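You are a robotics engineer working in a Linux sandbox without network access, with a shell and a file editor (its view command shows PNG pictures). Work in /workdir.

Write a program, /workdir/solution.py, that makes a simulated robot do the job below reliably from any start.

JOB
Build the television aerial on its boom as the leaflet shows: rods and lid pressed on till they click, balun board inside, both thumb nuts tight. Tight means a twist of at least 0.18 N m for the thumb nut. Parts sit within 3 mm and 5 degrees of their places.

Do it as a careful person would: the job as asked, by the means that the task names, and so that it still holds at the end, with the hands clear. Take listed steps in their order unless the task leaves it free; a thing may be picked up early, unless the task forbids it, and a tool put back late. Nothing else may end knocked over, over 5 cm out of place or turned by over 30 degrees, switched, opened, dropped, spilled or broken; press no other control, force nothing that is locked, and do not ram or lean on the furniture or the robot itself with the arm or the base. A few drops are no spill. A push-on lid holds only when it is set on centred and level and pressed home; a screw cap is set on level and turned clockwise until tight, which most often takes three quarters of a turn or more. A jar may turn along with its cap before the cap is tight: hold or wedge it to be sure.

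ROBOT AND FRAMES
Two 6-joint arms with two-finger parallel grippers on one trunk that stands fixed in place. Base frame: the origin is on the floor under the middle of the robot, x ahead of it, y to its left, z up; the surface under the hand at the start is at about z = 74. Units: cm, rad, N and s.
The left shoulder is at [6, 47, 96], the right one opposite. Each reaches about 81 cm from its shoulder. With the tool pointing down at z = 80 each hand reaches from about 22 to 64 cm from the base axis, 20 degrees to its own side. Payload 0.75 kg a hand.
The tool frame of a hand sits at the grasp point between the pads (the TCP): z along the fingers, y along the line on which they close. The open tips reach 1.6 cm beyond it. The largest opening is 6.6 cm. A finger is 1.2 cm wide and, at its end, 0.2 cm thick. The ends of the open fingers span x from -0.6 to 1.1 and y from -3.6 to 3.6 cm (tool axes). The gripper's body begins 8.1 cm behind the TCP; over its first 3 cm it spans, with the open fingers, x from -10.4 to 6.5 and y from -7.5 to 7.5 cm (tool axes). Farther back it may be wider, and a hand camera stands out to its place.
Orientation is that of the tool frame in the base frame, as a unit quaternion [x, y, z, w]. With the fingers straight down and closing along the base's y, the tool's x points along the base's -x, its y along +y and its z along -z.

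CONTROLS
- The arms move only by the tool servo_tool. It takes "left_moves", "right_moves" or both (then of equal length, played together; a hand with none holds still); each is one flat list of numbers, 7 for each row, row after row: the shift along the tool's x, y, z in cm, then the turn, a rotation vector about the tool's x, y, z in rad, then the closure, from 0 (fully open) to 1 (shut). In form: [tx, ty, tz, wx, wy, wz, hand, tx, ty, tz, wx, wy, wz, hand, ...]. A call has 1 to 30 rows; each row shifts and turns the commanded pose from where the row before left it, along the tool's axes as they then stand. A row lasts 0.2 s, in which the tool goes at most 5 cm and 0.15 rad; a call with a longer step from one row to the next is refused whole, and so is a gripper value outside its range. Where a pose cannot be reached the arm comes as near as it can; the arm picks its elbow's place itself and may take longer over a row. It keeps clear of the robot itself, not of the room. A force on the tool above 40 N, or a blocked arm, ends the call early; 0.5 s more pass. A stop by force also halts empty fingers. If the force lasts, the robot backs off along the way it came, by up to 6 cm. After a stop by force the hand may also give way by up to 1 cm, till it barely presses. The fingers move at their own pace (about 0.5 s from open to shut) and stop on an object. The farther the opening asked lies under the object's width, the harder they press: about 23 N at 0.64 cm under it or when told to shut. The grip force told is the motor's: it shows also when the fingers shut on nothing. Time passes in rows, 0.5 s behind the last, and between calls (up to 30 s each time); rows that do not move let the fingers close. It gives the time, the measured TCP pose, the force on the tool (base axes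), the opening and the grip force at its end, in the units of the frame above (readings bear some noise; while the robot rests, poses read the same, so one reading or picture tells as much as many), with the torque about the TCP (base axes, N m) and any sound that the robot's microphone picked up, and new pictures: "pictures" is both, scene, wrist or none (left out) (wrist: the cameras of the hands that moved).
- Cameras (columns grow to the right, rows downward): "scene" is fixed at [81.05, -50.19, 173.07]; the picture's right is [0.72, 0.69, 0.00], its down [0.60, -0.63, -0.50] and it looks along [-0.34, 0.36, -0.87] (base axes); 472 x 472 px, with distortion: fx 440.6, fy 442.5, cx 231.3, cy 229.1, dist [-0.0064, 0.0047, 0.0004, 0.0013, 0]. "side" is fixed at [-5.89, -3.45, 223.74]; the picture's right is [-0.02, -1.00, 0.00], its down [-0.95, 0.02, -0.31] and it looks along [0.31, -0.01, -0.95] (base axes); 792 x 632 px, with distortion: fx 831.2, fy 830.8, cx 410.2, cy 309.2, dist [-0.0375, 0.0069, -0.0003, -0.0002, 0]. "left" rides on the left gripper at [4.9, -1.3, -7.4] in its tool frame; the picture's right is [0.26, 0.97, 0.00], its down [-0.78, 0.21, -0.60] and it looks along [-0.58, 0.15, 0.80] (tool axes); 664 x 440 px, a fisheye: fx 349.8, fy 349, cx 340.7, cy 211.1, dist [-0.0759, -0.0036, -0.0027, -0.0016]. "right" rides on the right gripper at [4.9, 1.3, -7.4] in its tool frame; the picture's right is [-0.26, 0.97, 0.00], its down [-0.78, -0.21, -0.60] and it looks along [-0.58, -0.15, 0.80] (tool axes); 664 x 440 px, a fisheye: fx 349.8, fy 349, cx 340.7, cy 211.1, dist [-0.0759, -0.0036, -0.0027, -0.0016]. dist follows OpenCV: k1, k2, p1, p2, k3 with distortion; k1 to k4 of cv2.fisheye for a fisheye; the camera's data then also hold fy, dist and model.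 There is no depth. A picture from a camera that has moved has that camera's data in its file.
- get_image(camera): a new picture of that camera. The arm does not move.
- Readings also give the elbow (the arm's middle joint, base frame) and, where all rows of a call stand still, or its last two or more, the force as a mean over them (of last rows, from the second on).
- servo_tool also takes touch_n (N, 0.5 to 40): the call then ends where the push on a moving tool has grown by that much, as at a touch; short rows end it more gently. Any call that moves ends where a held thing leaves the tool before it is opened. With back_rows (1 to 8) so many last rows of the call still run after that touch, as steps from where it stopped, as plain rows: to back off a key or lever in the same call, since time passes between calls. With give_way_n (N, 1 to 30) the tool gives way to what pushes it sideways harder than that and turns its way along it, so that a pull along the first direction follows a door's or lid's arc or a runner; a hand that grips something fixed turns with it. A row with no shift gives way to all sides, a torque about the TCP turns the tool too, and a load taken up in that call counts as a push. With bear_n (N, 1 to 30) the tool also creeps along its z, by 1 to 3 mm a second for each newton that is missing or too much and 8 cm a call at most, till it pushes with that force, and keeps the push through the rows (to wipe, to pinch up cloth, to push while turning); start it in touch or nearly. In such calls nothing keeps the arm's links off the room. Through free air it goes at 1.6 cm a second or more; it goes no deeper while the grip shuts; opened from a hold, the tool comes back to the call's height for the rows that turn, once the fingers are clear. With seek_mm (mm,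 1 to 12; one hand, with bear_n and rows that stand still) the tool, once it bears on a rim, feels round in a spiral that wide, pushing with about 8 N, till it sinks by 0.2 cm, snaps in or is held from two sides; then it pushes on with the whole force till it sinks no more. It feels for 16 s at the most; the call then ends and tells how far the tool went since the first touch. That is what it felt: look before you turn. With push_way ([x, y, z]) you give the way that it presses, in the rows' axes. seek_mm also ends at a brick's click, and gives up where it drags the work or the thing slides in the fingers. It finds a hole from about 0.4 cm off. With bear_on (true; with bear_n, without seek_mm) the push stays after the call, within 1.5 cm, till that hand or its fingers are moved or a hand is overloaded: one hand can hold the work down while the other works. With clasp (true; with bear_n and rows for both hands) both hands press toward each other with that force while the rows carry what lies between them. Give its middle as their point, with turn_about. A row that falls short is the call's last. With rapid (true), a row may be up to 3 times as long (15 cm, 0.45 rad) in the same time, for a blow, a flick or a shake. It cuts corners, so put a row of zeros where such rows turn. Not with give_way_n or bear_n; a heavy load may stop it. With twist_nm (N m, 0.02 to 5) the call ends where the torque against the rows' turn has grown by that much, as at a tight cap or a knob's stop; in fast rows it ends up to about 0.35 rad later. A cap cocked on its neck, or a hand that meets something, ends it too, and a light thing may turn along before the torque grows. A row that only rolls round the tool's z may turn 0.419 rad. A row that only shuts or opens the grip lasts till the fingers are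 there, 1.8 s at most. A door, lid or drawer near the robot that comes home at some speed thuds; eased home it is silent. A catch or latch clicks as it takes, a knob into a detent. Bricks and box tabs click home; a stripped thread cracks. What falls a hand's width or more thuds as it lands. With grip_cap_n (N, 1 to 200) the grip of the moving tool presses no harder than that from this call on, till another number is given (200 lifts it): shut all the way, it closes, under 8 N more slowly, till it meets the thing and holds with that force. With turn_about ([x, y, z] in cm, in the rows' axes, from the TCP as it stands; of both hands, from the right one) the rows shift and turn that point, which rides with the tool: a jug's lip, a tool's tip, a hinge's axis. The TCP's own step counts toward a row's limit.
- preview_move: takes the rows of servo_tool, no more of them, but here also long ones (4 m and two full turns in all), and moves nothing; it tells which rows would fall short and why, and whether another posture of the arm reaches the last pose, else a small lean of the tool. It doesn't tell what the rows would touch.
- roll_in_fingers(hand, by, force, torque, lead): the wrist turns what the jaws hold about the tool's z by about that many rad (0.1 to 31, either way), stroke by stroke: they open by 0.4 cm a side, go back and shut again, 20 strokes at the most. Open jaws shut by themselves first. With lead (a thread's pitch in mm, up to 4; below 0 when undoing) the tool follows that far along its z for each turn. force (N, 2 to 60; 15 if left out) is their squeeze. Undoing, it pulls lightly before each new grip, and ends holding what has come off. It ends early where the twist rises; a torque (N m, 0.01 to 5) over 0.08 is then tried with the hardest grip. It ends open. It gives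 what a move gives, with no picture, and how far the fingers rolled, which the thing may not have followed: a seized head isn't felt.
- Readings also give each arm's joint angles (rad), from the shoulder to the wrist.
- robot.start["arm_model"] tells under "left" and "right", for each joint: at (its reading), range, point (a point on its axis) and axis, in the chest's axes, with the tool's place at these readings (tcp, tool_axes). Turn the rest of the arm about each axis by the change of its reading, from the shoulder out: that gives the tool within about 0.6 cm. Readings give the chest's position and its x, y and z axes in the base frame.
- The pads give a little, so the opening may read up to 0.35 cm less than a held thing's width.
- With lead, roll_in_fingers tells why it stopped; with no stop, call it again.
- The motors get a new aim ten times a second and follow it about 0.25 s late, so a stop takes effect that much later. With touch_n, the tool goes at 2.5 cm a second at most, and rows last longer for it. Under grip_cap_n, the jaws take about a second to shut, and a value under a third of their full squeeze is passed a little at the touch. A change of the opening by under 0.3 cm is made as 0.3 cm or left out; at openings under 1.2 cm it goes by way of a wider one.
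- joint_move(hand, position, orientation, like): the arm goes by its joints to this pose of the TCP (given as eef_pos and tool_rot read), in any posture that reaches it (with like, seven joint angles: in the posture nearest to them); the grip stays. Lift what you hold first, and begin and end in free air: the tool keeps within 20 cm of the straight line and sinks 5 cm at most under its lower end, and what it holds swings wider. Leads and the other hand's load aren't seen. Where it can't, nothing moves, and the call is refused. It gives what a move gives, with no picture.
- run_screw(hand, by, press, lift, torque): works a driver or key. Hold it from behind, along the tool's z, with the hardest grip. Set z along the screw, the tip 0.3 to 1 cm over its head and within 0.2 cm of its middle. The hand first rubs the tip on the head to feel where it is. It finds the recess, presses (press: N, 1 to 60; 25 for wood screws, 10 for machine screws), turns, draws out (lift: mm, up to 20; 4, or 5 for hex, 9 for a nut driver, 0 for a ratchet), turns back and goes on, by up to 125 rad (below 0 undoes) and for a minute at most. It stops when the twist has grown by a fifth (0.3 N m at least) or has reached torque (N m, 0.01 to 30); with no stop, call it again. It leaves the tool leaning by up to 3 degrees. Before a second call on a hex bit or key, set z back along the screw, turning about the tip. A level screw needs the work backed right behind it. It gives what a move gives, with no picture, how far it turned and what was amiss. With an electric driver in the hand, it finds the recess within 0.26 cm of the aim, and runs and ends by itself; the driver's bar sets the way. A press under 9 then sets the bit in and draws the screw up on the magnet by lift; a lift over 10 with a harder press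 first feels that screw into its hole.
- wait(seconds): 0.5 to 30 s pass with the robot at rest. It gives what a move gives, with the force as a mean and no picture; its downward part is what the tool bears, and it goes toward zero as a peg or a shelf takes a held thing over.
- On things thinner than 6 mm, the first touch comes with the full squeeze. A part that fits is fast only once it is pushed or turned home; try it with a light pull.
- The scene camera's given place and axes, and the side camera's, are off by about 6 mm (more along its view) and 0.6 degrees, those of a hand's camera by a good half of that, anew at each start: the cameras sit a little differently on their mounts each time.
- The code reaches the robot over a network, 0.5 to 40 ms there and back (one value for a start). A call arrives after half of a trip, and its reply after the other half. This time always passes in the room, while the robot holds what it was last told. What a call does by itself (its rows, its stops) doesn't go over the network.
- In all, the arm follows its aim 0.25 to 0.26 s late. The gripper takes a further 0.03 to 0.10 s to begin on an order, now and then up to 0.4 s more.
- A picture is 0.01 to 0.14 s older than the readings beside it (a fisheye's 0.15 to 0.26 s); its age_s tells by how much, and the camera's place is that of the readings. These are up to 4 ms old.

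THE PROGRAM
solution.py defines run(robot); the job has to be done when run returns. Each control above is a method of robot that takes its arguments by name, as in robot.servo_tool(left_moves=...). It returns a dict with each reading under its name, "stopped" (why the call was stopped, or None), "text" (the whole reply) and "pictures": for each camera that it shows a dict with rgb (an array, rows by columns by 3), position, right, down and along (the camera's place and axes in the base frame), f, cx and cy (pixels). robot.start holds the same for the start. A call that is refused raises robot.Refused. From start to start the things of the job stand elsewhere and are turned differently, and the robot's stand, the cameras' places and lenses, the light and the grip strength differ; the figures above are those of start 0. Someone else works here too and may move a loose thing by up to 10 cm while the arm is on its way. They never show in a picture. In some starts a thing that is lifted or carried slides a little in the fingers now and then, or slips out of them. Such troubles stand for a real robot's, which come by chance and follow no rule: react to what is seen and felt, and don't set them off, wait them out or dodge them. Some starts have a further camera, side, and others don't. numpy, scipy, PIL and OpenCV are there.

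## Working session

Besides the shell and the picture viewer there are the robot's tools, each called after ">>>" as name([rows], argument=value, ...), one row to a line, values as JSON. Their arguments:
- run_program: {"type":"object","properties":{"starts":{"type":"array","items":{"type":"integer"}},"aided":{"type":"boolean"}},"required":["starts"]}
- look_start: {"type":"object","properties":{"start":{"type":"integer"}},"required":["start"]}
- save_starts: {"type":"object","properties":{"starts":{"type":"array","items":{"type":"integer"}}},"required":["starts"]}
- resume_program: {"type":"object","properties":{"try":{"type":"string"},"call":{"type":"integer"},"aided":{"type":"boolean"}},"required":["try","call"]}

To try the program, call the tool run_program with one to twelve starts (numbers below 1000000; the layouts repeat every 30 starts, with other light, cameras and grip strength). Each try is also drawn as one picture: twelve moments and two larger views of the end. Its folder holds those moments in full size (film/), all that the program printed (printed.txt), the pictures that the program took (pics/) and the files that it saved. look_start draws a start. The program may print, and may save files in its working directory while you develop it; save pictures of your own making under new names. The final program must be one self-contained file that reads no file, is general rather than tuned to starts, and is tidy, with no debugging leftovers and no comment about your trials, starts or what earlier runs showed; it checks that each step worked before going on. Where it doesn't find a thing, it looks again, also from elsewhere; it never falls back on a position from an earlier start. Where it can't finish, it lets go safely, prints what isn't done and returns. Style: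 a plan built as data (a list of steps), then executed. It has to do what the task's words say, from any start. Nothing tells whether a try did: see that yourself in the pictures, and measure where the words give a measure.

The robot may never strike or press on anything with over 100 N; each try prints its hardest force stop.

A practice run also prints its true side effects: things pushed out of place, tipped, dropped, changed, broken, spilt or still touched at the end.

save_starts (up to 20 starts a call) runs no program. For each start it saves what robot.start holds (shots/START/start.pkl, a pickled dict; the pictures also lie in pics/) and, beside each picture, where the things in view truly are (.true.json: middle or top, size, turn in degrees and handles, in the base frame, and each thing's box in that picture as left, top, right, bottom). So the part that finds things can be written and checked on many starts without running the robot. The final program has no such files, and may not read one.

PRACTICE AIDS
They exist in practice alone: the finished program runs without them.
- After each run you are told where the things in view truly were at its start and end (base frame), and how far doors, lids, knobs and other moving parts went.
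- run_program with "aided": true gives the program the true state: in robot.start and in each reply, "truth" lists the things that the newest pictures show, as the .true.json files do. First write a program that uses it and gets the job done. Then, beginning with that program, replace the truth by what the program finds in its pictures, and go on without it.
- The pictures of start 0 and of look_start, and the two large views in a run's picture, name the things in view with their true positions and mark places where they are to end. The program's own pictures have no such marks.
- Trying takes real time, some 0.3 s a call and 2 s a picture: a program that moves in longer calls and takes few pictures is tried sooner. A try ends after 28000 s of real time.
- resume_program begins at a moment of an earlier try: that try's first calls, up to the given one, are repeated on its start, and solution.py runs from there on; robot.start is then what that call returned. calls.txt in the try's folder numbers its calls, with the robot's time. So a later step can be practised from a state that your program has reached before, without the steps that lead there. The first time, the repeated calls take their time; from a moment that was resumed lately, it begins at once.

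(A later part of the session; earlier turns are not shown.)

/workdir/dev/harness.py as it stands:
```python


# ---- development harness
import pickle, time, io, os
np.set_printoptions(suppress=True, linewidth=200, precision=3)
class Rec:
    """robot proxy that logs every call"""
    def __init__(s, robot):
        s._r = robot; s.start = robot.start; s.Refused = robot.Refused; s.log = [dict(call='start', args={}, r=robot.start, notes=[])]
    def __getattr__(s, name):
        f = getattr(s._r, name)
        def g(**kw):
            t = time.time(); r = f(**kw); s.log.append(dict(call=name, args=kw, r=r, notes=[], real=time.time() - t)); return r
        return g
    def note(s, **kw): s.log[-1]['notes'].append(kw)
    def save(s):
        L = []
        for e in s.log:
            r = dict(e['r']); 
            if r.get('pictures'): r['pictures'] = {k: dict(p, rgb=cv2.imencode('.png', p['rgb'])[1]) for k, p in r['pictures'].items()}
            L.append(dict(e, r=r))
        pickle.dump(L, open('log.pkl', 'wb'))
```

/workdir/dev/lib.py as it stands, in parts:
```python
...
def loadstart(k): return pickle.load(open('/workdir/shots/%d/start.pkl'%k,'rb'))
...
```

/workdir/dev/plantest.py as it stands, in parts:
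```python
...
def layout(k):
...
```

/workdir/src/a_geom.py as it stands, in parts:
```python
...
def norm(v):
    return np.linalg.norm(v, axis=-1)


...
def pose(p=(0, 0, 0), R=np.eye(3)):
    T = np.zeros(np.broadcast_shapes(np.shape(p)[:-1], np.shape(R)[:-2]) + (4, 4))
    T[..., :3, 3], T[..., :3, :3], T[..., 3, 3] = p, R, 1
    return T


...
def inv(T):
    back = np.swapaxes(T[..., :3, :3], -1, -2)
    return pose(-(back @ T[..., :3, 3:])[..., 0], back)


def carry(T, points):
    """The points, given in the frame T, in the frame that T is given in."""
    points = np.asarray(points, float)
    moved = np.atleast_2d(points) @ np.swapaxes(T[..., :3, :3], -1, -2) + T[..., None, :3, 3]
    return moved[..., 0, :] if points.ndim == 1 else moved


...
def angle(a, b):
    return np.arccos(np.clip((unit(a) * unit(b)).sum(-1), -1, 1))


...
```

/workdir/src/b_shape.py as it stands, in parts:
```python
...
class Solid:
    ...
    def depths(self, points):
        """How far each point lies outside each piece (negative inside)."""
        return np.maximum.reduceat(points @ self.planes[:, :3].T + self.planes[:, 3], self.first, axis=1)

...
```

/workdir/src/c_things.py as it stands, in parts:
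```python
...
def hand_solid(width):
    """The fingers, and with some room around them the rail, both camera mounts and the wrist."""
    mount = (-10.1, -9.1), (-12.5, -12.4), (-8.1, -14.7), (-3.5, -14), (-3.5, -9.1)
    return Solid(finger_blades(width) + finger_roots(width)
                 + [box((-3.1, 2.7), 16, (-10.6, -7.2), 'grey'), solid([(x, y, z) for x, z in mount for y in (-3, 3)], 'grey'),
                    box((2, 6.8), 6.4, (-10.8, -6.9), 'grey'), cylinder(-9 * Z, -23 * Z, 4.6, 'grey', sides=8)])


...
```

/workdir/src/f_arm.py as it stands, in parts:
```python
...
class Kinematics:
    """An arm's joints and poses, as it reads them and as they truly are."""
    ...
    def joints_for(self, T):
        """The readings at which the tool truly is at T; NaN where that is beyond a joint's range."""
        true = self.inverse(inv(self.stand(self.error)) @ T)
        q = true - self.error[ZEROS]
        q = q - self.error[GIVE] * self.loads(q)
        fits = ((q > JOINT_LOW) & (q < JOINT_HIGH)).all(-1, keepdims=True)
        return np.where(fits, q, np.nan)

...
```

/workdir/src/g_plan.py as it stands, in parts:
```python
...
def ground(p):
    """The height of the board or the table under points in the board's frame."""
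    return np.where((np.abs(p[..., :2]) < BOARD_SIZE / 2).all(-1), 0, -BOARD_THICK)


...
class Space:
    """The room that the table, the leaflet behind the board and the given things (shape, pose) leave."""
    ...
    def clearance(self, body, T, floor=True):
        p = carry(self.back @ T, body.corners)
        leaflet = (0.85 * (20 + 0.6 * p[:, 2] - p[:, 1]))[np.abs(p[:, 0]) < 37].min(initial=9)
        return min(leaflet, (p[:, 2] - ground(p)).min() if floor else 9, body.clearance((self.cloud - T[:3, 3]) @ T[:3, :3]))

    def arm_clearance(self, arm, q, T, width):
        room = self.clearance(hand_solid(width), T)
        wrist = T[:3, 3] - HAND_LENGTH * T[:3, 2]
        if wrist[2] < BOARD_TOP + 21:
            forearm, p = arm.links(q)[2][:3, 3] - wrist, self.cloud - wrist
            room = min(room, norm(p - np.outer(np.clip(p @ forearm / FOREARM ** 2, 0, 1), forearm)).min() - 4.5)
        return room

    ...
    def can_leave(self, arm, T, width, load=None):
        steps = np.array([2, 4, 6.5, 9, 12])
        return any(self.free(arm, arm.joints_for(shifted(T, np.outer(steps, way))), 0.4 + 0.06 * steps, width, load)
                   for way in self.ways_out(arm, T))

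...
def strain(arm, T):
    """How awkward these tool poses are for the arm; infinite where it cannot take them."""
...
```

```bash
cd /workdir && cat > dev/why.py <<'E'
__name__='x'; exec(open('/workdir/dev/plantest.py').read())
import collections
def why(kind,P,sp,arms):
    out={}
    for arm in arms:
        why=collections.Counter(); near=-9
        TT=P@np.array([g.T for g in kind.grasps]); ok=np.isfinite(strain(arm,TT))&(angle(TT[:,:3,2],-Z)<MOST_LEAN)
        for g,T in zip([g for g,o in zip(kind.grasps,ok) if o],TT[ok]):
            q=arm.joints_for(T); h=hand_solid(g.opening); c=carry(sp.back@T,h.corners)
            if (c[:,2]-ground(c)).min()<0.2: why['gnd']+=1; continue
            if sp.clearance(h,T)<0.2:
                d=h.depths((sp.cloud-T[:3,3])@T[:3,:3]); why['p%d'%d.min(0).argmin() if d.min()<0.2 else 'leaflet']+=1; near=max(near,sp.clearance(h,T)); continue
            if sp.arm_clearance(arm,q,T,g.opening)<0.2: why['forearm']+=1; continue
            if not sp.can_leave(arm,T@pose(-2.5*Z),g.opening): why['leave']+=1; continue
            if not sp.can_leave(arm,T,g.width,(kind.shape,inv(g.T))): why['leave2']+=1; continue
            why['ok']+=1
        if why: out[arm.side[0]]=dict(why,near=round(float(near),1))
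    return out
for a in sys.argv[1:]:
    k,x,y=map(int,a.split(',')); B,parts=layout(k); S=loadstart(k); arms=[Kinematics(S,s) for s in('left','right')]
    p=min(parts,key=lambda p:norm(p[1][:2,3]-[x,y])); kind,P=p[:2]
    sp=Space(B,[(BOOM,B)]+[(o[0].shape,o[1]) for o in parts if o is not p])
    print(k,kind.name,carry(inv(B)@P,kind.shape.centre).round(1),'up',P[:3,2].round(1),'rod',P[:2,1].round(1),why(kind,P,sp,arms))
E
export OMP_NUM_THREADS=1; python3 dev/why.py 0,59,-4 2,49,-43 6,62,12 8,61,33 9,61,1 10,66,-23 15,67,29 15,60,39 16,65,27 16,53,0 18,61,-29 18,52,-1 19,56,-5 20,67,27 21,53,2 22,52,3 22,60,31 23,54,3 25,68,-44 26,63,-28 28,59,5 28,59,39 29,26,-26
```

```text
0 long rod [ 0.3 11.7  0.9] up [-0.8  0.6  0. ] rod [-0.6 -0.8] {'l': {'p7': 1, 'p5': 1, 'gnd': 50, 'near': -1.0}, 'r': {'gnd': 76, 'p5': 6, 'p4': 9, 'p7': 1, 'near': -0.1}}
2 short rod [44.8  4.   0.9] up [0.9 0.4 0. ] rod [-0.4  0.9] {'r': {'gnd': 202, 'leave2': 158, 'leave': 2, 'p5': 26, 'p3': 1, 'p6': 15, 'p0': 14, 'p1': 14, 'p7': 9, 'p4': 2, 'near': 0.1}}
6 long rod [-14.1   9.4   0.9] up [-1.  -0.2  0. ] rod [ 0.2 -1. ] {'l': {'p7': 2, 'p6': 2, 'p5': 1, 'gnd': 128, 'p4': 28, 'near': 0.1}}
8 dipole [-37.   14.9   1.4] up [0. 0. 1.] rod [-1.   0.2] {'l': {'leave2': 20, 'leaflet': 2, 'near': 0.1}}
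9 long rod [ 1.9 13.4  0.9] up [-0.9 -0.5  0. ] rod [ 0.5 -0.9] {'l': {'gnd': 58, 'p4': 9, 'p5': 3, 'near': 0.2}, 'r': {'p7': 1, 'p5': 1, 'gnd': 54, 'near': -0.1}}
10 long rod [25.  21.2  0.2] up [1.  0.1 0. ] rod [-0.1  1. ] {'r': {'gnd': 102, 'p4': 23, 'leaflet': 1, 'near': -0.8}}
15 long rod [-26.3  22.1   0.2] up [ 1.  -0.3  0. ] rod [0.3 1. ] {'l': {'leaflet': 4, 'gnd': 107, 'near': -2.0}}
15 dipole [-35.1  13.5   1.4] up [0. 0. 1.] rod [ 1. -0.] {'l': {'leave2': 21, 'leaflet': 1, 'p5': 1, 'near': -1.3}}
16 long rod [-24.7  21.    0.2] up [ 1. -0.  0.] rod [0. 1.] {'l': {'gnd': 113, 'leaflet': 37, 'near': -0.5}}
16 long rod [2.3 8.1 0.9] up [1.  0.2 0. ] rod [-0.2  1. ] {'l': {'gnd': 87, 'p4': 18, 'near': -0.5}, 'r': {'gnd': 99, 'p4': 10, 'p6': 2, 'near': -0.9}}
18 long rod [23.4 15.4  0.9] up [ 0. -1.  0.] rod [1. 0.] {'r': {'leave2': 36, 'p5': 12, 'p6': 8, 'gnd': 158, 'p7': 16, 'p4': 13, 'leaflet': 21, 'near': 0.1}}
18 long rod [-6.6  7.3  0.9] up [ 1.  -0.2  0. ] rod [0.2 1. ] {'l': {'gnd': 100, 'p4': 9, 'p6': 2, 'p3': 1, 'near': -1.2}, 'r': {'gnd': 91, 'p4': 22, 'near': 0.1}}
19 long rod [-7.8 11.4  0.9] up [0.9 0.4 0. ] rod [-0.4  0.9] {'l': {'gnd': 38, 'p4': 7, 'near': -0.4}, 'r': {'gnd': 104, 'p7': 2, 'p6': 6, 'p5': 6, 'near': 0.2}}
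20 long rod [-24.8  22.4   0.2] up [ 1.  -0.1  0. ] rod [0.1 1. ] {'l': {'gnd': 111, 'leaflet': 19, 'near': -1.8}}
21 long rod [-3.8  8.8  0.9] up [ 1.  -0.2  0. ] rod [0.2 1. ] {'l': {'gnd': 103, 'p7': 3, 'p4': 8, 'p6': 3, 'near': -0.6}, 'r': {'gnd': 65, 'p4': 13, 'near': -0.7}}
22 long rod [-9.8  7.8  0.9] up [ 1.  -0.2  0. ] rod [0.2 1. ] {'l': {'gnd': 115, 'p4': 17, 'p6': 4, 'near': -0.3}, 'r': {'gnd': 74, 'p4': 14, 'near': -0.5}}
22 dipole [-37.4  14.    1.4] up [0. 0. 1.] rod [ 1.  -0.1] {'l': {'leave2': 22, 'p5': 1, 'gnd': 1, 'near': -1.9}}
23 long rod [-0.2  9.8  0.9] up [ 0.9 -0.5  0. ] rod [0.5 0.9] {'l': {'gnd': 106, 'p4': 1, 'p7': 1, 'p6': 5, 'p5': 5, 'near': -0.7}, 'r': {'gnd': 57, 'p4': 6, 'p5': 5, 'p7': 1, 'near': -0.5}}
25 long rod [36.1 23.1  0.1] up [ 1. -0.  0.] rod [0. 1.] {'r': {'p7': 2, 'p6': 4, 'gnd': 106, 'p4': 10, 'leave2': 6, 'leaflet': 6, 'near': -0.7}}
26 long rod [22.3 16.7  0.9] up [-0.5 -0.9  0. ] rod [ 0.9 -0.5] {'r': {'leave2': 34, 'leaflet': 14, 'p5': 14, 'p7': 13, 'p6': 4, 'gnd': 139, 'p4': 34, 'leave': 1, 'near': 0.2}}
28 long rod [-1.9 11.1  0.9] up [-0.9 -0.4  0. ] rod [ 0.4 -0.9] {'l': {'gnd': 101, 'p4': 21, 'leave': 1, 'near': 0.1}, 'r': {'gnd': 38, 'near': -9.0}}
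28 dipole [-37.7  13.2   1.4] up [0. 0. 1.] rod [-1.   0.3] {'l': {'leave2': 25, 'gnd': 1, 'leaflet': 2, 'near': -1.1}}
29 thumb nut [ 29.8 -19.    0.5] up [ 0.3 -1.   0. ] rod [1.  0.3] {'r': {'gnd': 71, 'near': -9.0}}
```

```bash
cd /workdir && wc -l src/*.py dev/*.py && cat mk.py
```

```text
   107 src/a_geom.py
   117 src/b_shape.py
   163 src/c_things.py
   128 src/d_view.py
   120 src/e_fit.py
   161 src/f_arm.py
   222 src/g_plan.py
    33 dev/base0.py
    77 dev/base1.py
    18 dev/board0.py
    13 dev/col0.py
    58 dev/collect.py
    94 dev/det.py
    34 dev/dims.py
    24 dev/exp1.py
    57 dev/fing.py
    22 dev/harness.py
    11 dev/kin0.py
    44 dev/lib.py
    44 dev/models0.py
    42 dev/plantest.py
    17 dev/pre.py
    34 dev/reg.py
    32 dev/reg2.py
    20 dev/stub.py
    27 dev/tour.py
    30 dev/vis0.py
    23 dev/why.py
    34 dev/world0.py
  1806 total
#!/usr/bin/env python3
import sys,glob
src=''.join(open(f).read() for f in sorted(glob.glob('/workdir/src/*.py')))
if len(sys.argv)>1:
    src+=open('/workdir/dev/harness.py').read()+'\n'+''.join(open(f).read() for f in sys.argv[1:])
compile(src,'solution.py','exec'); open('/workdir/solution.py','w').write(src); print(len(src.splitlines()),'lines')
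```

```bash
cd /workdir && cat src/a_geom.py src/b_shape.py
```

```text
import functools
import itertools
from collections import namedtuple

import cv2
import numpy as np
from scipy.sparse import csr_matrix
from scipy.sparse.csgraph import dijkstra
from scipy.spatial import ConvexHull
from scipy.spatial.transform import Rotation

# ------------------------------------------------------------------ geometry
# Units are cm, rad and N. A pose is a 4 x 4 matrix; most helpers also take stacks of them.

X, Y, Z = np.eye(3)
DEG = np.pi / 180


def unit(v):
    v = np.asarray(v, float)
    return v / np.maximum(np.linalg.norm(v, axis=-1, keepdims=True), 1e-12)


def norm(v):
    return np.linalg.norm(v, axis=-1)


def ramp(x, a, b):
    """Goes from 0 at a to 1 at b."""
    return np.clip((x - a) / (b - a), 0, 1)


def rot(w):
    w = np.asarray(w, float)
    return Rotation.from_rotvec(w.reshape(-1, 3)).as_matrix().reshape(w.shape + (3,))


def rotvec(R):
    return Rotation.from_matrix(R.reshape(-1, 3, 3)).as_rotvec().reshape(R.shape[:-1])


def pose(p=(0, 0, 0), R=np.eye(3)):
    T = np.zeros(np.broadcast_shapes(np.shape(p)[:-1], np.shape(R)[:-2]) + (4, 4))
    T[..., :3, 3], T[..., :3, :3], T[..., 3, 3] = p, R, 1
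    return T


def turn(axis, angle):
    return pose(R=rot(np.multiply.outer(angle, axis)))


def frame(p, y, z):
    """The pose at p with this z axis, and its y axis as near to y as can be."""
    z = unit(z)
    x = unit(np.cross(y, z))
    return pose(p, np.column_stack([x, np.cross(z, x), z]))


def inv(T):
    back = np.swapaxes(T[..., :3, :3], -1, -2)
    return pose(-(back @ T[..., :3, 3:])[..., 0], back)


def carry(T, points):
    """The points, given in the frame T, in the frame that T is given in."""
    points = np.asarray(points, float)
    moved = np.atleast_2d(points) @ np.swapaxes(T[..., :3, :3], -1, -2) + T[..., None, :3, 3]
    return moved[..., 0, :] if points.ndim == 1 else moved


def shifted(T, d):
    return pose(T[..., :3, 3] + d, T[..., :3, :3])


def exp6(d):
    return pose(d[..., :3], rot(d[..., 3:]))


def log6(T):
    return np.concatenate([T[..., :3, 3], rotvec(T[..., :3, :3])], axis=-1)


def gap(A, B):
    """Distance and angle between two poses."""
    d = log6(inv(A) @ B)
    return norm(d[..., :3]), norm(d[..., 3:])


def blend(A, B, t):
    return A @ exp6(np.multiply.outer(t, log6(inv(A) @ B)))


def angle(a, b):
    return np.arccos(np.clip((unit(a) * unit(b)).sum(-1), -1, 1))


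def adjoint(T):
    """Takes a small motion in T's frame to the frame that T is given in."""
    A = np.zeros((6, 6))
    A[:3, :3] = A[3:, 3:] = T[:3, :3]
    A[:3, 3:] = np.cross(T[:3, 3], T[:3, :3].T).T
    return A


def spread(cm, degrees):
    """A pose's covariance, from its doubt along and about its own axes."""
    return np.diag(np.r_[np.ones(3) * cm, np.ones(3) * degrees * DEG] ** 2)

# -------------------------------------------------------------------- shapes

COLOURS = ['blue', 'unblue', 'orange', 'red', 'yellow', 'green', 'metal', 'black', 'grey', 'hole']
Piece = namedtuple('Piece', 'corners colour step hole')


def solid(corners, colour, step=0.25, hole=False):
    return Piece(np.array(corners, float), colour, step, hole)


def box(x, y, z, colour, step=0.25):
    """Each side is a pair of limits, or a length centred on zero."""
    sides = [s if np.ndim(s) else (-s / 2, s / 2) for s in (x, y, z)]
    return solid(list(itertools.product(*sides)), colour, step)


def cylinder(a, b, radius, colour, step=0.4, sides=16, hole=False):
    axis = unit(np.subtract(b, a))
    T = frame(a, X if abs(axis[0]) < 0.9 else Y, axis)
    t = np.arange(sides) * 2 * np.pi / sides
    ring = radius * (np.outer(np.cos(t), T[:3, 0]) + np.outer(np.sin(t), T[:3, 1]))
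    return solid(np.vstack([ring + a, ring + b]), colour, step, hole)


def bore(centre, radius, out=Z):
    """The mouth of a round hole, drawn as a dark disc on its face."""
    return cylinder(np.add(centre, -0.05 * out), np.add(centre, 0.01 * out), radius, 'hole', hole=True)


class Solid:
    """A union of convex pieces."""

    def __init__(self, pieces):
        self.pieces, self.hulls = pieces, [ConvexHull(piece.corners) for piece in pieces]
        planes = [h.equations[np.unique(h.equations.round(3) + 0.0, axis=0, return_index=True)[1]] for h in self.hulls]
        self.planes, self.first = np.vstack(planes), np.cumsum([0] + [len(p) for p in planes[:-1]])
        self.corners = np.vstack([p.corners for p in pieces])
        self.low, self.high = self.corners.min(0), self.corners.max(0)
        self.centre = (self.low + self.high) / 2
        self.radius = norm(self.corners - self.centre).max()

    def depths(self, points):
        """How far each point lies outside each piece (negative inside)."""
        return np.maximum.reduceat(points @ self.planes[:, :3].T + self.planes[:, 3], self.first, axis=1)

    def clearance(self, points, most=1.5):
        near = points[(np.abs(points - self.centre) < self.high - self.centre + most).all(1)]
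        return self.depths(near).min(initial=most)

    def hides(self, eye, points, grow=0.0):
        """Which of the lines from the eye to the points pass through the solid."""
        start = self.planes[:, :3] @ eye + self.planes[:, 3] - grow
        slope = (points - eye) @ self.planes[:, :3].T
        slope[np.abs(slope) < 1e-9] = 1e-9
        t = -start / slope
        enter = np.maximum.reduceat(np.where(slope < 0, t, 0.0), self.first, axis=1)
        leave = np.minimum.reduceat(np.where(slope > 0, t, 1.0), self.first, axis=1)
        return (np.maximum(enter, 0) < np.minimum(leave, 1)).any(1)


class Shape(Solid):
    """A solid with coloured points sampled on its edges and faces."""

    def __init__(self, pieces):
        super().__init__(pieces)
        edges, faces = [], []
        for k, (hull, piece) in enumerate(zip(self.hulls, pieces)):
            edges += self.edge_samples(hull, piece, k)
            faces += self.face_samples(hull, piece, k)
        self.colours = np.array([COLOURS.index(p.colour) for p in pieces])
        edges, faces = np.array(edges), np.array(faces)
        p, n1, n2, own = edges[:, :3], edges[:, 6:9], edges[:, 9:12], edges[:, 12].astype(int)
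        disc = np.array([piece.hole for piece in pieces])[own]
        seam = (self.depths(p + 0.04 * n1 - 0.02 * n2).min(1) < 0) | (self.depths(p + 0.04 * n2 - 0.02 * n1).min(1) < 0)
        edges = edges[np.where(disc, self.depths(p).min(1) > -0.01, ~seam)]
        faces = faces[self.depths(faces[:, :3] + 0.03 * faces[:, 3:6]).min(1) > 0]
        self.edge, self.tangent, self.side1, self.side2 = np.split(edges[:, :12], 4, axis=1)
        self.edge_colour = self.colours[edges[:, 12].astype(int)]
        self.spacing = edges[:, 13]
        self.sharp = (self.side1 * self.side2).sum(1) < 0.5
        self.face, self.normal = faces[:, :3], faces[:, 3:6]
        self.face_colour, self.area = self.colours[faces[:, 6].astype(int)], faces[:, 7]
        points = np.vstack([self.corners, self.edge, self.face])
        self.cloud = points[np.unique((points / 0.4).round(), axis=0, return_index=True)[1]]

    @staticmethod
    def edge_samples(hull, piece, k):
        rows = []
        for f, (corners, neighbours) in enumerate(zip(hull.simplices, hull.neighbors)):
            for i, g in enumerate(neighbours):
                n1, n2 = hull.equations[[f, g], :3]
                if g > f and n1 @ n2 < 0.9999:
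                    a, b = piece.corners[np.delete(corners, i)]
                    n = max(1, round(norm(b - a) / piece.step))
                    rows += [np.r_[a + (b - a) * (j + 0.5) / n, unit(b - a), n1, n2, k, norm(b - a) / n]
                             for j in range(n)]
        return rows

    @staticmethod
    def face_samples(hull, piece, k):
        a, b, c = piece.corners[hull.simplices].transpose(1, 0, 2)
        area = np.cumsum(np.linalg.norm(np.cross(b - a, c - a), axis=1) / 2)
        i = np.arange(max(2, int(area[-1] / (1.5 * piece.step) ** 2))) + 0.5
        t = np.searchsorted(area, i / len(i) * area[-1])
        u, v = np.sqrt(i * 0.7549 % 1)[:, None], (i * 0.5698 % 1)[:, None]
        p = a[t] + u * (b[t] - a[t]) + u * v * (c[t] - b[t])
        return list(np.column_stack([p, hull.equations[t, :3], np.tile([k, area[-1] / len(t)], (len(t), 1))]))

    def outline(self, eye):
        """The edge points in sight from the eye, and which of them lie on a piece's rim."""
        look = eye - self.edge
        f1, f2 = (look * self.side1).sum(1) > 0, (look * self.side2).sum(1) > 0
        index = np.flatnonzero((f1 != f2) | (f1 & f2 & self.sharp))
        index = index[~self.hides(eye, self.edge[index] + 0.03 * unit(look[index]), -0.004)]
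        return index, (f1 != f2)[index]
```

```bash
cd /workdir && cat src/c_things.py
```

```text
# -------------------------------------------------------------------- things
# Each part is drawn as it stands on the boom: x along the boom, z up, its lowest point at z = 0.

BOARD_TOP, BOARD_SIZE, BOARD_THICK = 74.8, np.array([90.0, 34.0]), 0.8
BOOM_TOP = 8.7
HOLES = -25.55 + 4.6 * np.arange(8)
STUDS = (17.0, 25.7)
OPENING = 6.6


def sides(a, b):
    """The limits from a to b, and their mirror image."""
    return [(a, b), (-b, -a)]


def board_shape():
    return Shape([box(*BOARD_SIZE, (-BOARD_THICK, 0), 'blue', 1.5)])


def border_shape():
    """Bands on either side of the board's edge, by which it is first found in a picture."""
    (x, y), z = BOARD_SIZE / 2, (-0.1, 0)
    return Shape([strip for a, b, colour in ((-2.5, 0, 'blue'), (0, 2.5, 'unblue')) for strip in
                  [box(2 * x, s, z, colour, 1.2) for s in sides(y + a, y + b)]
                  + [box(s, 2 * y - 5, z, colour, 1.2) for s in sides(x + a, x + b)]])


def boom_shape():
    tube = (BOOM_TOP - 1.5, BOOM_TOP)
    return Shape([box(54.55, 1.5, tube, 'metal', 0.6), box((-20, 17), 8, (0, 0.95), 'grey', 0.9)]
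                 + [box(x, 1.5, tube, 'black', 0.4) for x in sides(27.275, 27.6)]
                 + [box((x - 1, x + 1), 1.45, (0.95, tube[0]), 'black', 0.6) for x in (-13.9, 9.9)]
                 + [bore((x, 0, BOOM_TOP), 0.26) for x in HOLES]
                 + [cylinder((x, 0, BOOM_TOP), (x, 0, 10.5), 0.25, 'metal', 0.25) for x in STUDS])


def rod_shape(length, colour):
    leg = (1.3, 0), (1.3, 1.4), (0.8, 1.4), (0.8, 0.2), (1.0, 0)
    return Shape([box(1.8, 2.6, (1.4, 3.1), colour), cylinder((0, -length / 2, 2.25), (0, length / 2, 2.25), 0.3, 'metal')]
                 + [solid([(x, s * y, z) for x in (-0.9, 0.9) for y, z in leg], colour) for s in (-1, 1)])


def nut_shape():
    return Shape([cylinder((0, 0, 1.6), (0, 0, 3.4), 1.28, 'red', 0.3, 24),
                  cylinder((0, 0, 0), (0, 0, 1.6), 0.9, 'red', 0.3, 20), bore((0, 0, 0), 0.28, -Z)])


def balun_shape():
    return Shape([box(3.5, 4.3, (0, 0.18), 'green'), box(2.0, 2.6, (0.18, 2.2), 'metal')])


def lid_shape():
    return Shape([box(5.0, 5.8, (0, 2.6), 'yellow')])


def dipole_shape():
    floor, ledge, top = 1.7, 2.07, 2.8
    pieces = [box(5.0, 5.8, (1.3, floor), 'grey'), box((2.5, 5.7), 2.6, (1.3, 1.76), 'grey'), bore((4.5, 0, 1.76), 0.33)]
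    pieces += [box((-2.5, 5.7), y, (0, 1.3), 'grey') for y in sides(0.8, 1.3)]
    for (x, y), z in (((2.5, 2.9), (floor, ledge)), ((2.165, 2.565), (ledge, top))):
        pieces += [box(s, 2 * y, z, 'grey') for s in sides(1.87, x)] + [box(3.74, s, z, 'grey') for s in sides(2.285, y)]
    for s in (-1, 1):
        bend = [(1.43 * np.cos(t), s * (9.6 + 1.43 * np.sin(t)), 1.67) for t in np.linspace(0, np.pi, 6)]
        loop = [(1.43, s * 2.9, 1.67)] + bend + [(-1.43, s * 2.9, 1.67)]
        pieces += [cylinder(a, b, 0.28, 'metal', 0.5, 12) for a, b in zip(loop, loop[1:])]
    return Shape(pieces)


def reflector_shape():
    return Shape([box(1.7, 2.5, (5.3, 10.9), 'black', 0.3), box((0.85, 5.2), 2.5, (5.3, 5.9), 'black', 0.3),
                  bore((4.3, 0, 5.9), 0.33)]
                 + [box(3.0, y, (0, 5.3), 'black', 0.3) for y in sides(0.85, 1.25)]
                 + [cylinder((0, s * 1.25, z), (0, s * 12, z), 0.3, 'metal', 0.6)
                    for s in (-1, 1) for z in (0.9, 3.0, 7.0, 9.7)])


def finger_blades(width):
    tip = [(x, y, 1.6) for x in (-0.14, 0.86) for y in (0.015, 0.17)]
    root = [(x, y, -4.0) for x, y in ((-2.05, 0.52), (1.92, 0.6), (1.98, 2.58), (-2.05, 2.0))]
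    return [solid((np.array(tip + root) + width / 2 * Y) * [1, s, 1], 'grey', 0.3) for s in (-1, 1)]


def finger_roots(width):
    side = (-2.1, -3.8), (1.95, -3.75), (2.5, -4.3), (2.85, -5.0), (2.85, -5.8), (2.2, -6.6), (2.0, -8.2), (-2.9, -8.2), (-2.9, -6)
    corners = np.array([(x, y + width / 2, z) for x, z in side for y in (0.55, 2.95)])
    return [solid(corners * [1, s, 1], 'grey', 1.0) for s in (-1, 1)]


@functools.cache
def hand_solid(width):
    """The fingers, and with some room around them the rail, both camera mounts and the wrist."""
    mount = (-10.1, -9.1), (-12.5, -12.4), (-8.1, -14.7), (-3.5, -14), (-3.5, -9.1)
    return Solid(finger_blades(width) + finger_roots(width)
                 + [box((-3.1, 2.7), 16, (-10.6, -7.2), 'grey'), solid([(x, y, z) for x, z in mount for y in (-3, 3)], 'grey'),
                    box((2, 6.8), 6.4, (-10.8, -6.9), 'grey'), cylinder(-9 * Z, -23 * Z, 4.6, 'grey', sides=8)])


# A pinch: the point between the fingers, their closing line, the width there, how far the tips reach past the
# point, a penalty, and the most lean at which the part may be fitted from this hold (None: only carried).
Pinch = namedtuple('Pinch', 'point line width past penalty lean')
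Grasp = namedtuple('Grasp', 'T width opening penalty lean')
FINGERTIP = np.array([0.36, 0, 1.6])


class Kind:
    """A sort of part: its shape, how often it looks the same in a turn, how it can lie and how it can be held."""

    def __init__(self, name, shape, folds, downs, pinches):
        self.name, self.shape, self.folds, self.pinches = name, shape, folds, pinches
        self.depth = {"reflector": 5.3}.get(name, 1.8)
        self.rests = [self.resting(unit(down)) for down in downs]

    def resting(self, down):
        T = turn(unit(np.cross(down, -Z) + 1e-9 * Y), angle(down, -Z))
        x, y, _ = carry(T, self.shape.area @ self.shape.face / self.shape.area.sum())
        return shifted(T, [-x, -y, -carry(T, self.shape.corners)[:, 2].min()])

    def attitudes(self, rest, step):
        """The rest at all headings that look different, so many degrees apart."""
        return turn(Z, np.arange(0, 360 / (self.folds if abs(rest[2, 2]) > 0.99 else 1), step) * DEG) @ rest

    def grasps(self):
        """The tool's poses in the part's frame, from all round each pinch, that leave the rest of the part free."""
        found = {}
        for point, line, width, past, penalty, lean in self.pinches:
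            opening = min(OPENING, round(width + (1.4 if width > 1 else 1.1), 1))
            base = frame(point, line, Z if abs(line[1]) > 0.9 else Y)
            for T in base @ turn(Y, np.arange(0, 360, 10) * DEG):
                for T in T @ turn(Z, [0, np.pi]) @ pose(past * Z - FINGERTIP):
                    points = carry(inv(T), self.shape.cloud)
                    proud = points[np.abs(points[:, 1]) > width / 2 + 0.05]
                    if min(hand_solid(opening).clearance(points), hand_solid(width).clearance(proud)) > 0.19:
                        for twin in turn(Z, np.arange(self.folds) * 2 * np.pi / self.folds) @ T:
                            found.setdefault(tuple(twin.round(3).ravel()), Grasp(twin, width, opening, penalty, lean))
        return list(found.values())


def rod_kind(name, length, colour):
    return Kind(name, rod_shape(length, colour), 2, [-Z, X, Z],
                [Pinch((0, 0, 2.25), X, 1.8, 0.45, 0, 42), Pinch((0, 0, 1.1), Y, 2.6, 0.25, 0, None),
                 Pinch((0.55, 0, 1.1), Y, 2.6, 0.3, 0.6, None)]
                + [Pinch((0, y, 2.25), rot(roll * DEG * Y) @ X, 0.6, 0.35, y + abs(np.sin(2 * roll * DEG)), None)
                   for y in (3.0, 5.0) for roll in range(0, 180, 15)])


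SHORT_ROD, LONG_ROD = rod_kind('short rod', 12.5, 'orange'), rod_kind('long rod', 14.8, 'black')
NUT = Kind('thumb nut', nut_shape(), 12, [-Z, X, Z], [Pinch((0, 0, 2.5), Y, 2.56, 0.45, 0, 1)])
LID = Kind('lid', lid_shape(), 2, [-Z, X, Y, Z],
           [Pinch((0, 0, 1.7), Y, 5.8, 0.5, 1, 22), Pinch((0, 0, 1.7), X, 5.0, 0.5, 0, None)])
BALUN = Kind('balun board', balun_shape(), 2, [-Z, Z, (2.02, 0, 0.75), (0, 2.02, 0.85)],
             [Pinch((0, 0, 1.55), X, 2.0, 0.4, 0, 22), Pinch((0, 0, 1.55), Y, 2.6, 0.4, 0, 22),
              Pinch((0, 0, 0.1), X, 3.5, 0.5, 2, None), Pinch((0, 0, 0.1), Y, 4.3, 0.5, 2, None)])
DIPOLE = Kind('dipole', dipole_shape(), 1, [-Z],
              [Pinch((4.2, 0, 1.1), Y, 2.6, 0.4, 0, 32),
               Pinch((0, 2.35, 1.7), X, 5.0, 0.3, 1.5, None),
               Pinch((0, -2.35, 1.7), X, 5.0, 0.3, 1.5, None)])
REFLECTOR = Kind('reflector', reflector_shape(), 1, [-Z, (-5.6, 0, 0.65)],
                 [Pinch((0, 0, 9.9), X, 1.7, 0.7, 0, 22), Pinch((0, 0, 8.35), Y, 2.5, 0.3, 2, None)])
KINDS = [REFLECTOR, DIPOLE, LID, BALUN, NUT, SHORT_ROD, LONG_ROD]
BOARD, BORDER, BOOM = board_shape(), border_shape(), boom_shape()
```

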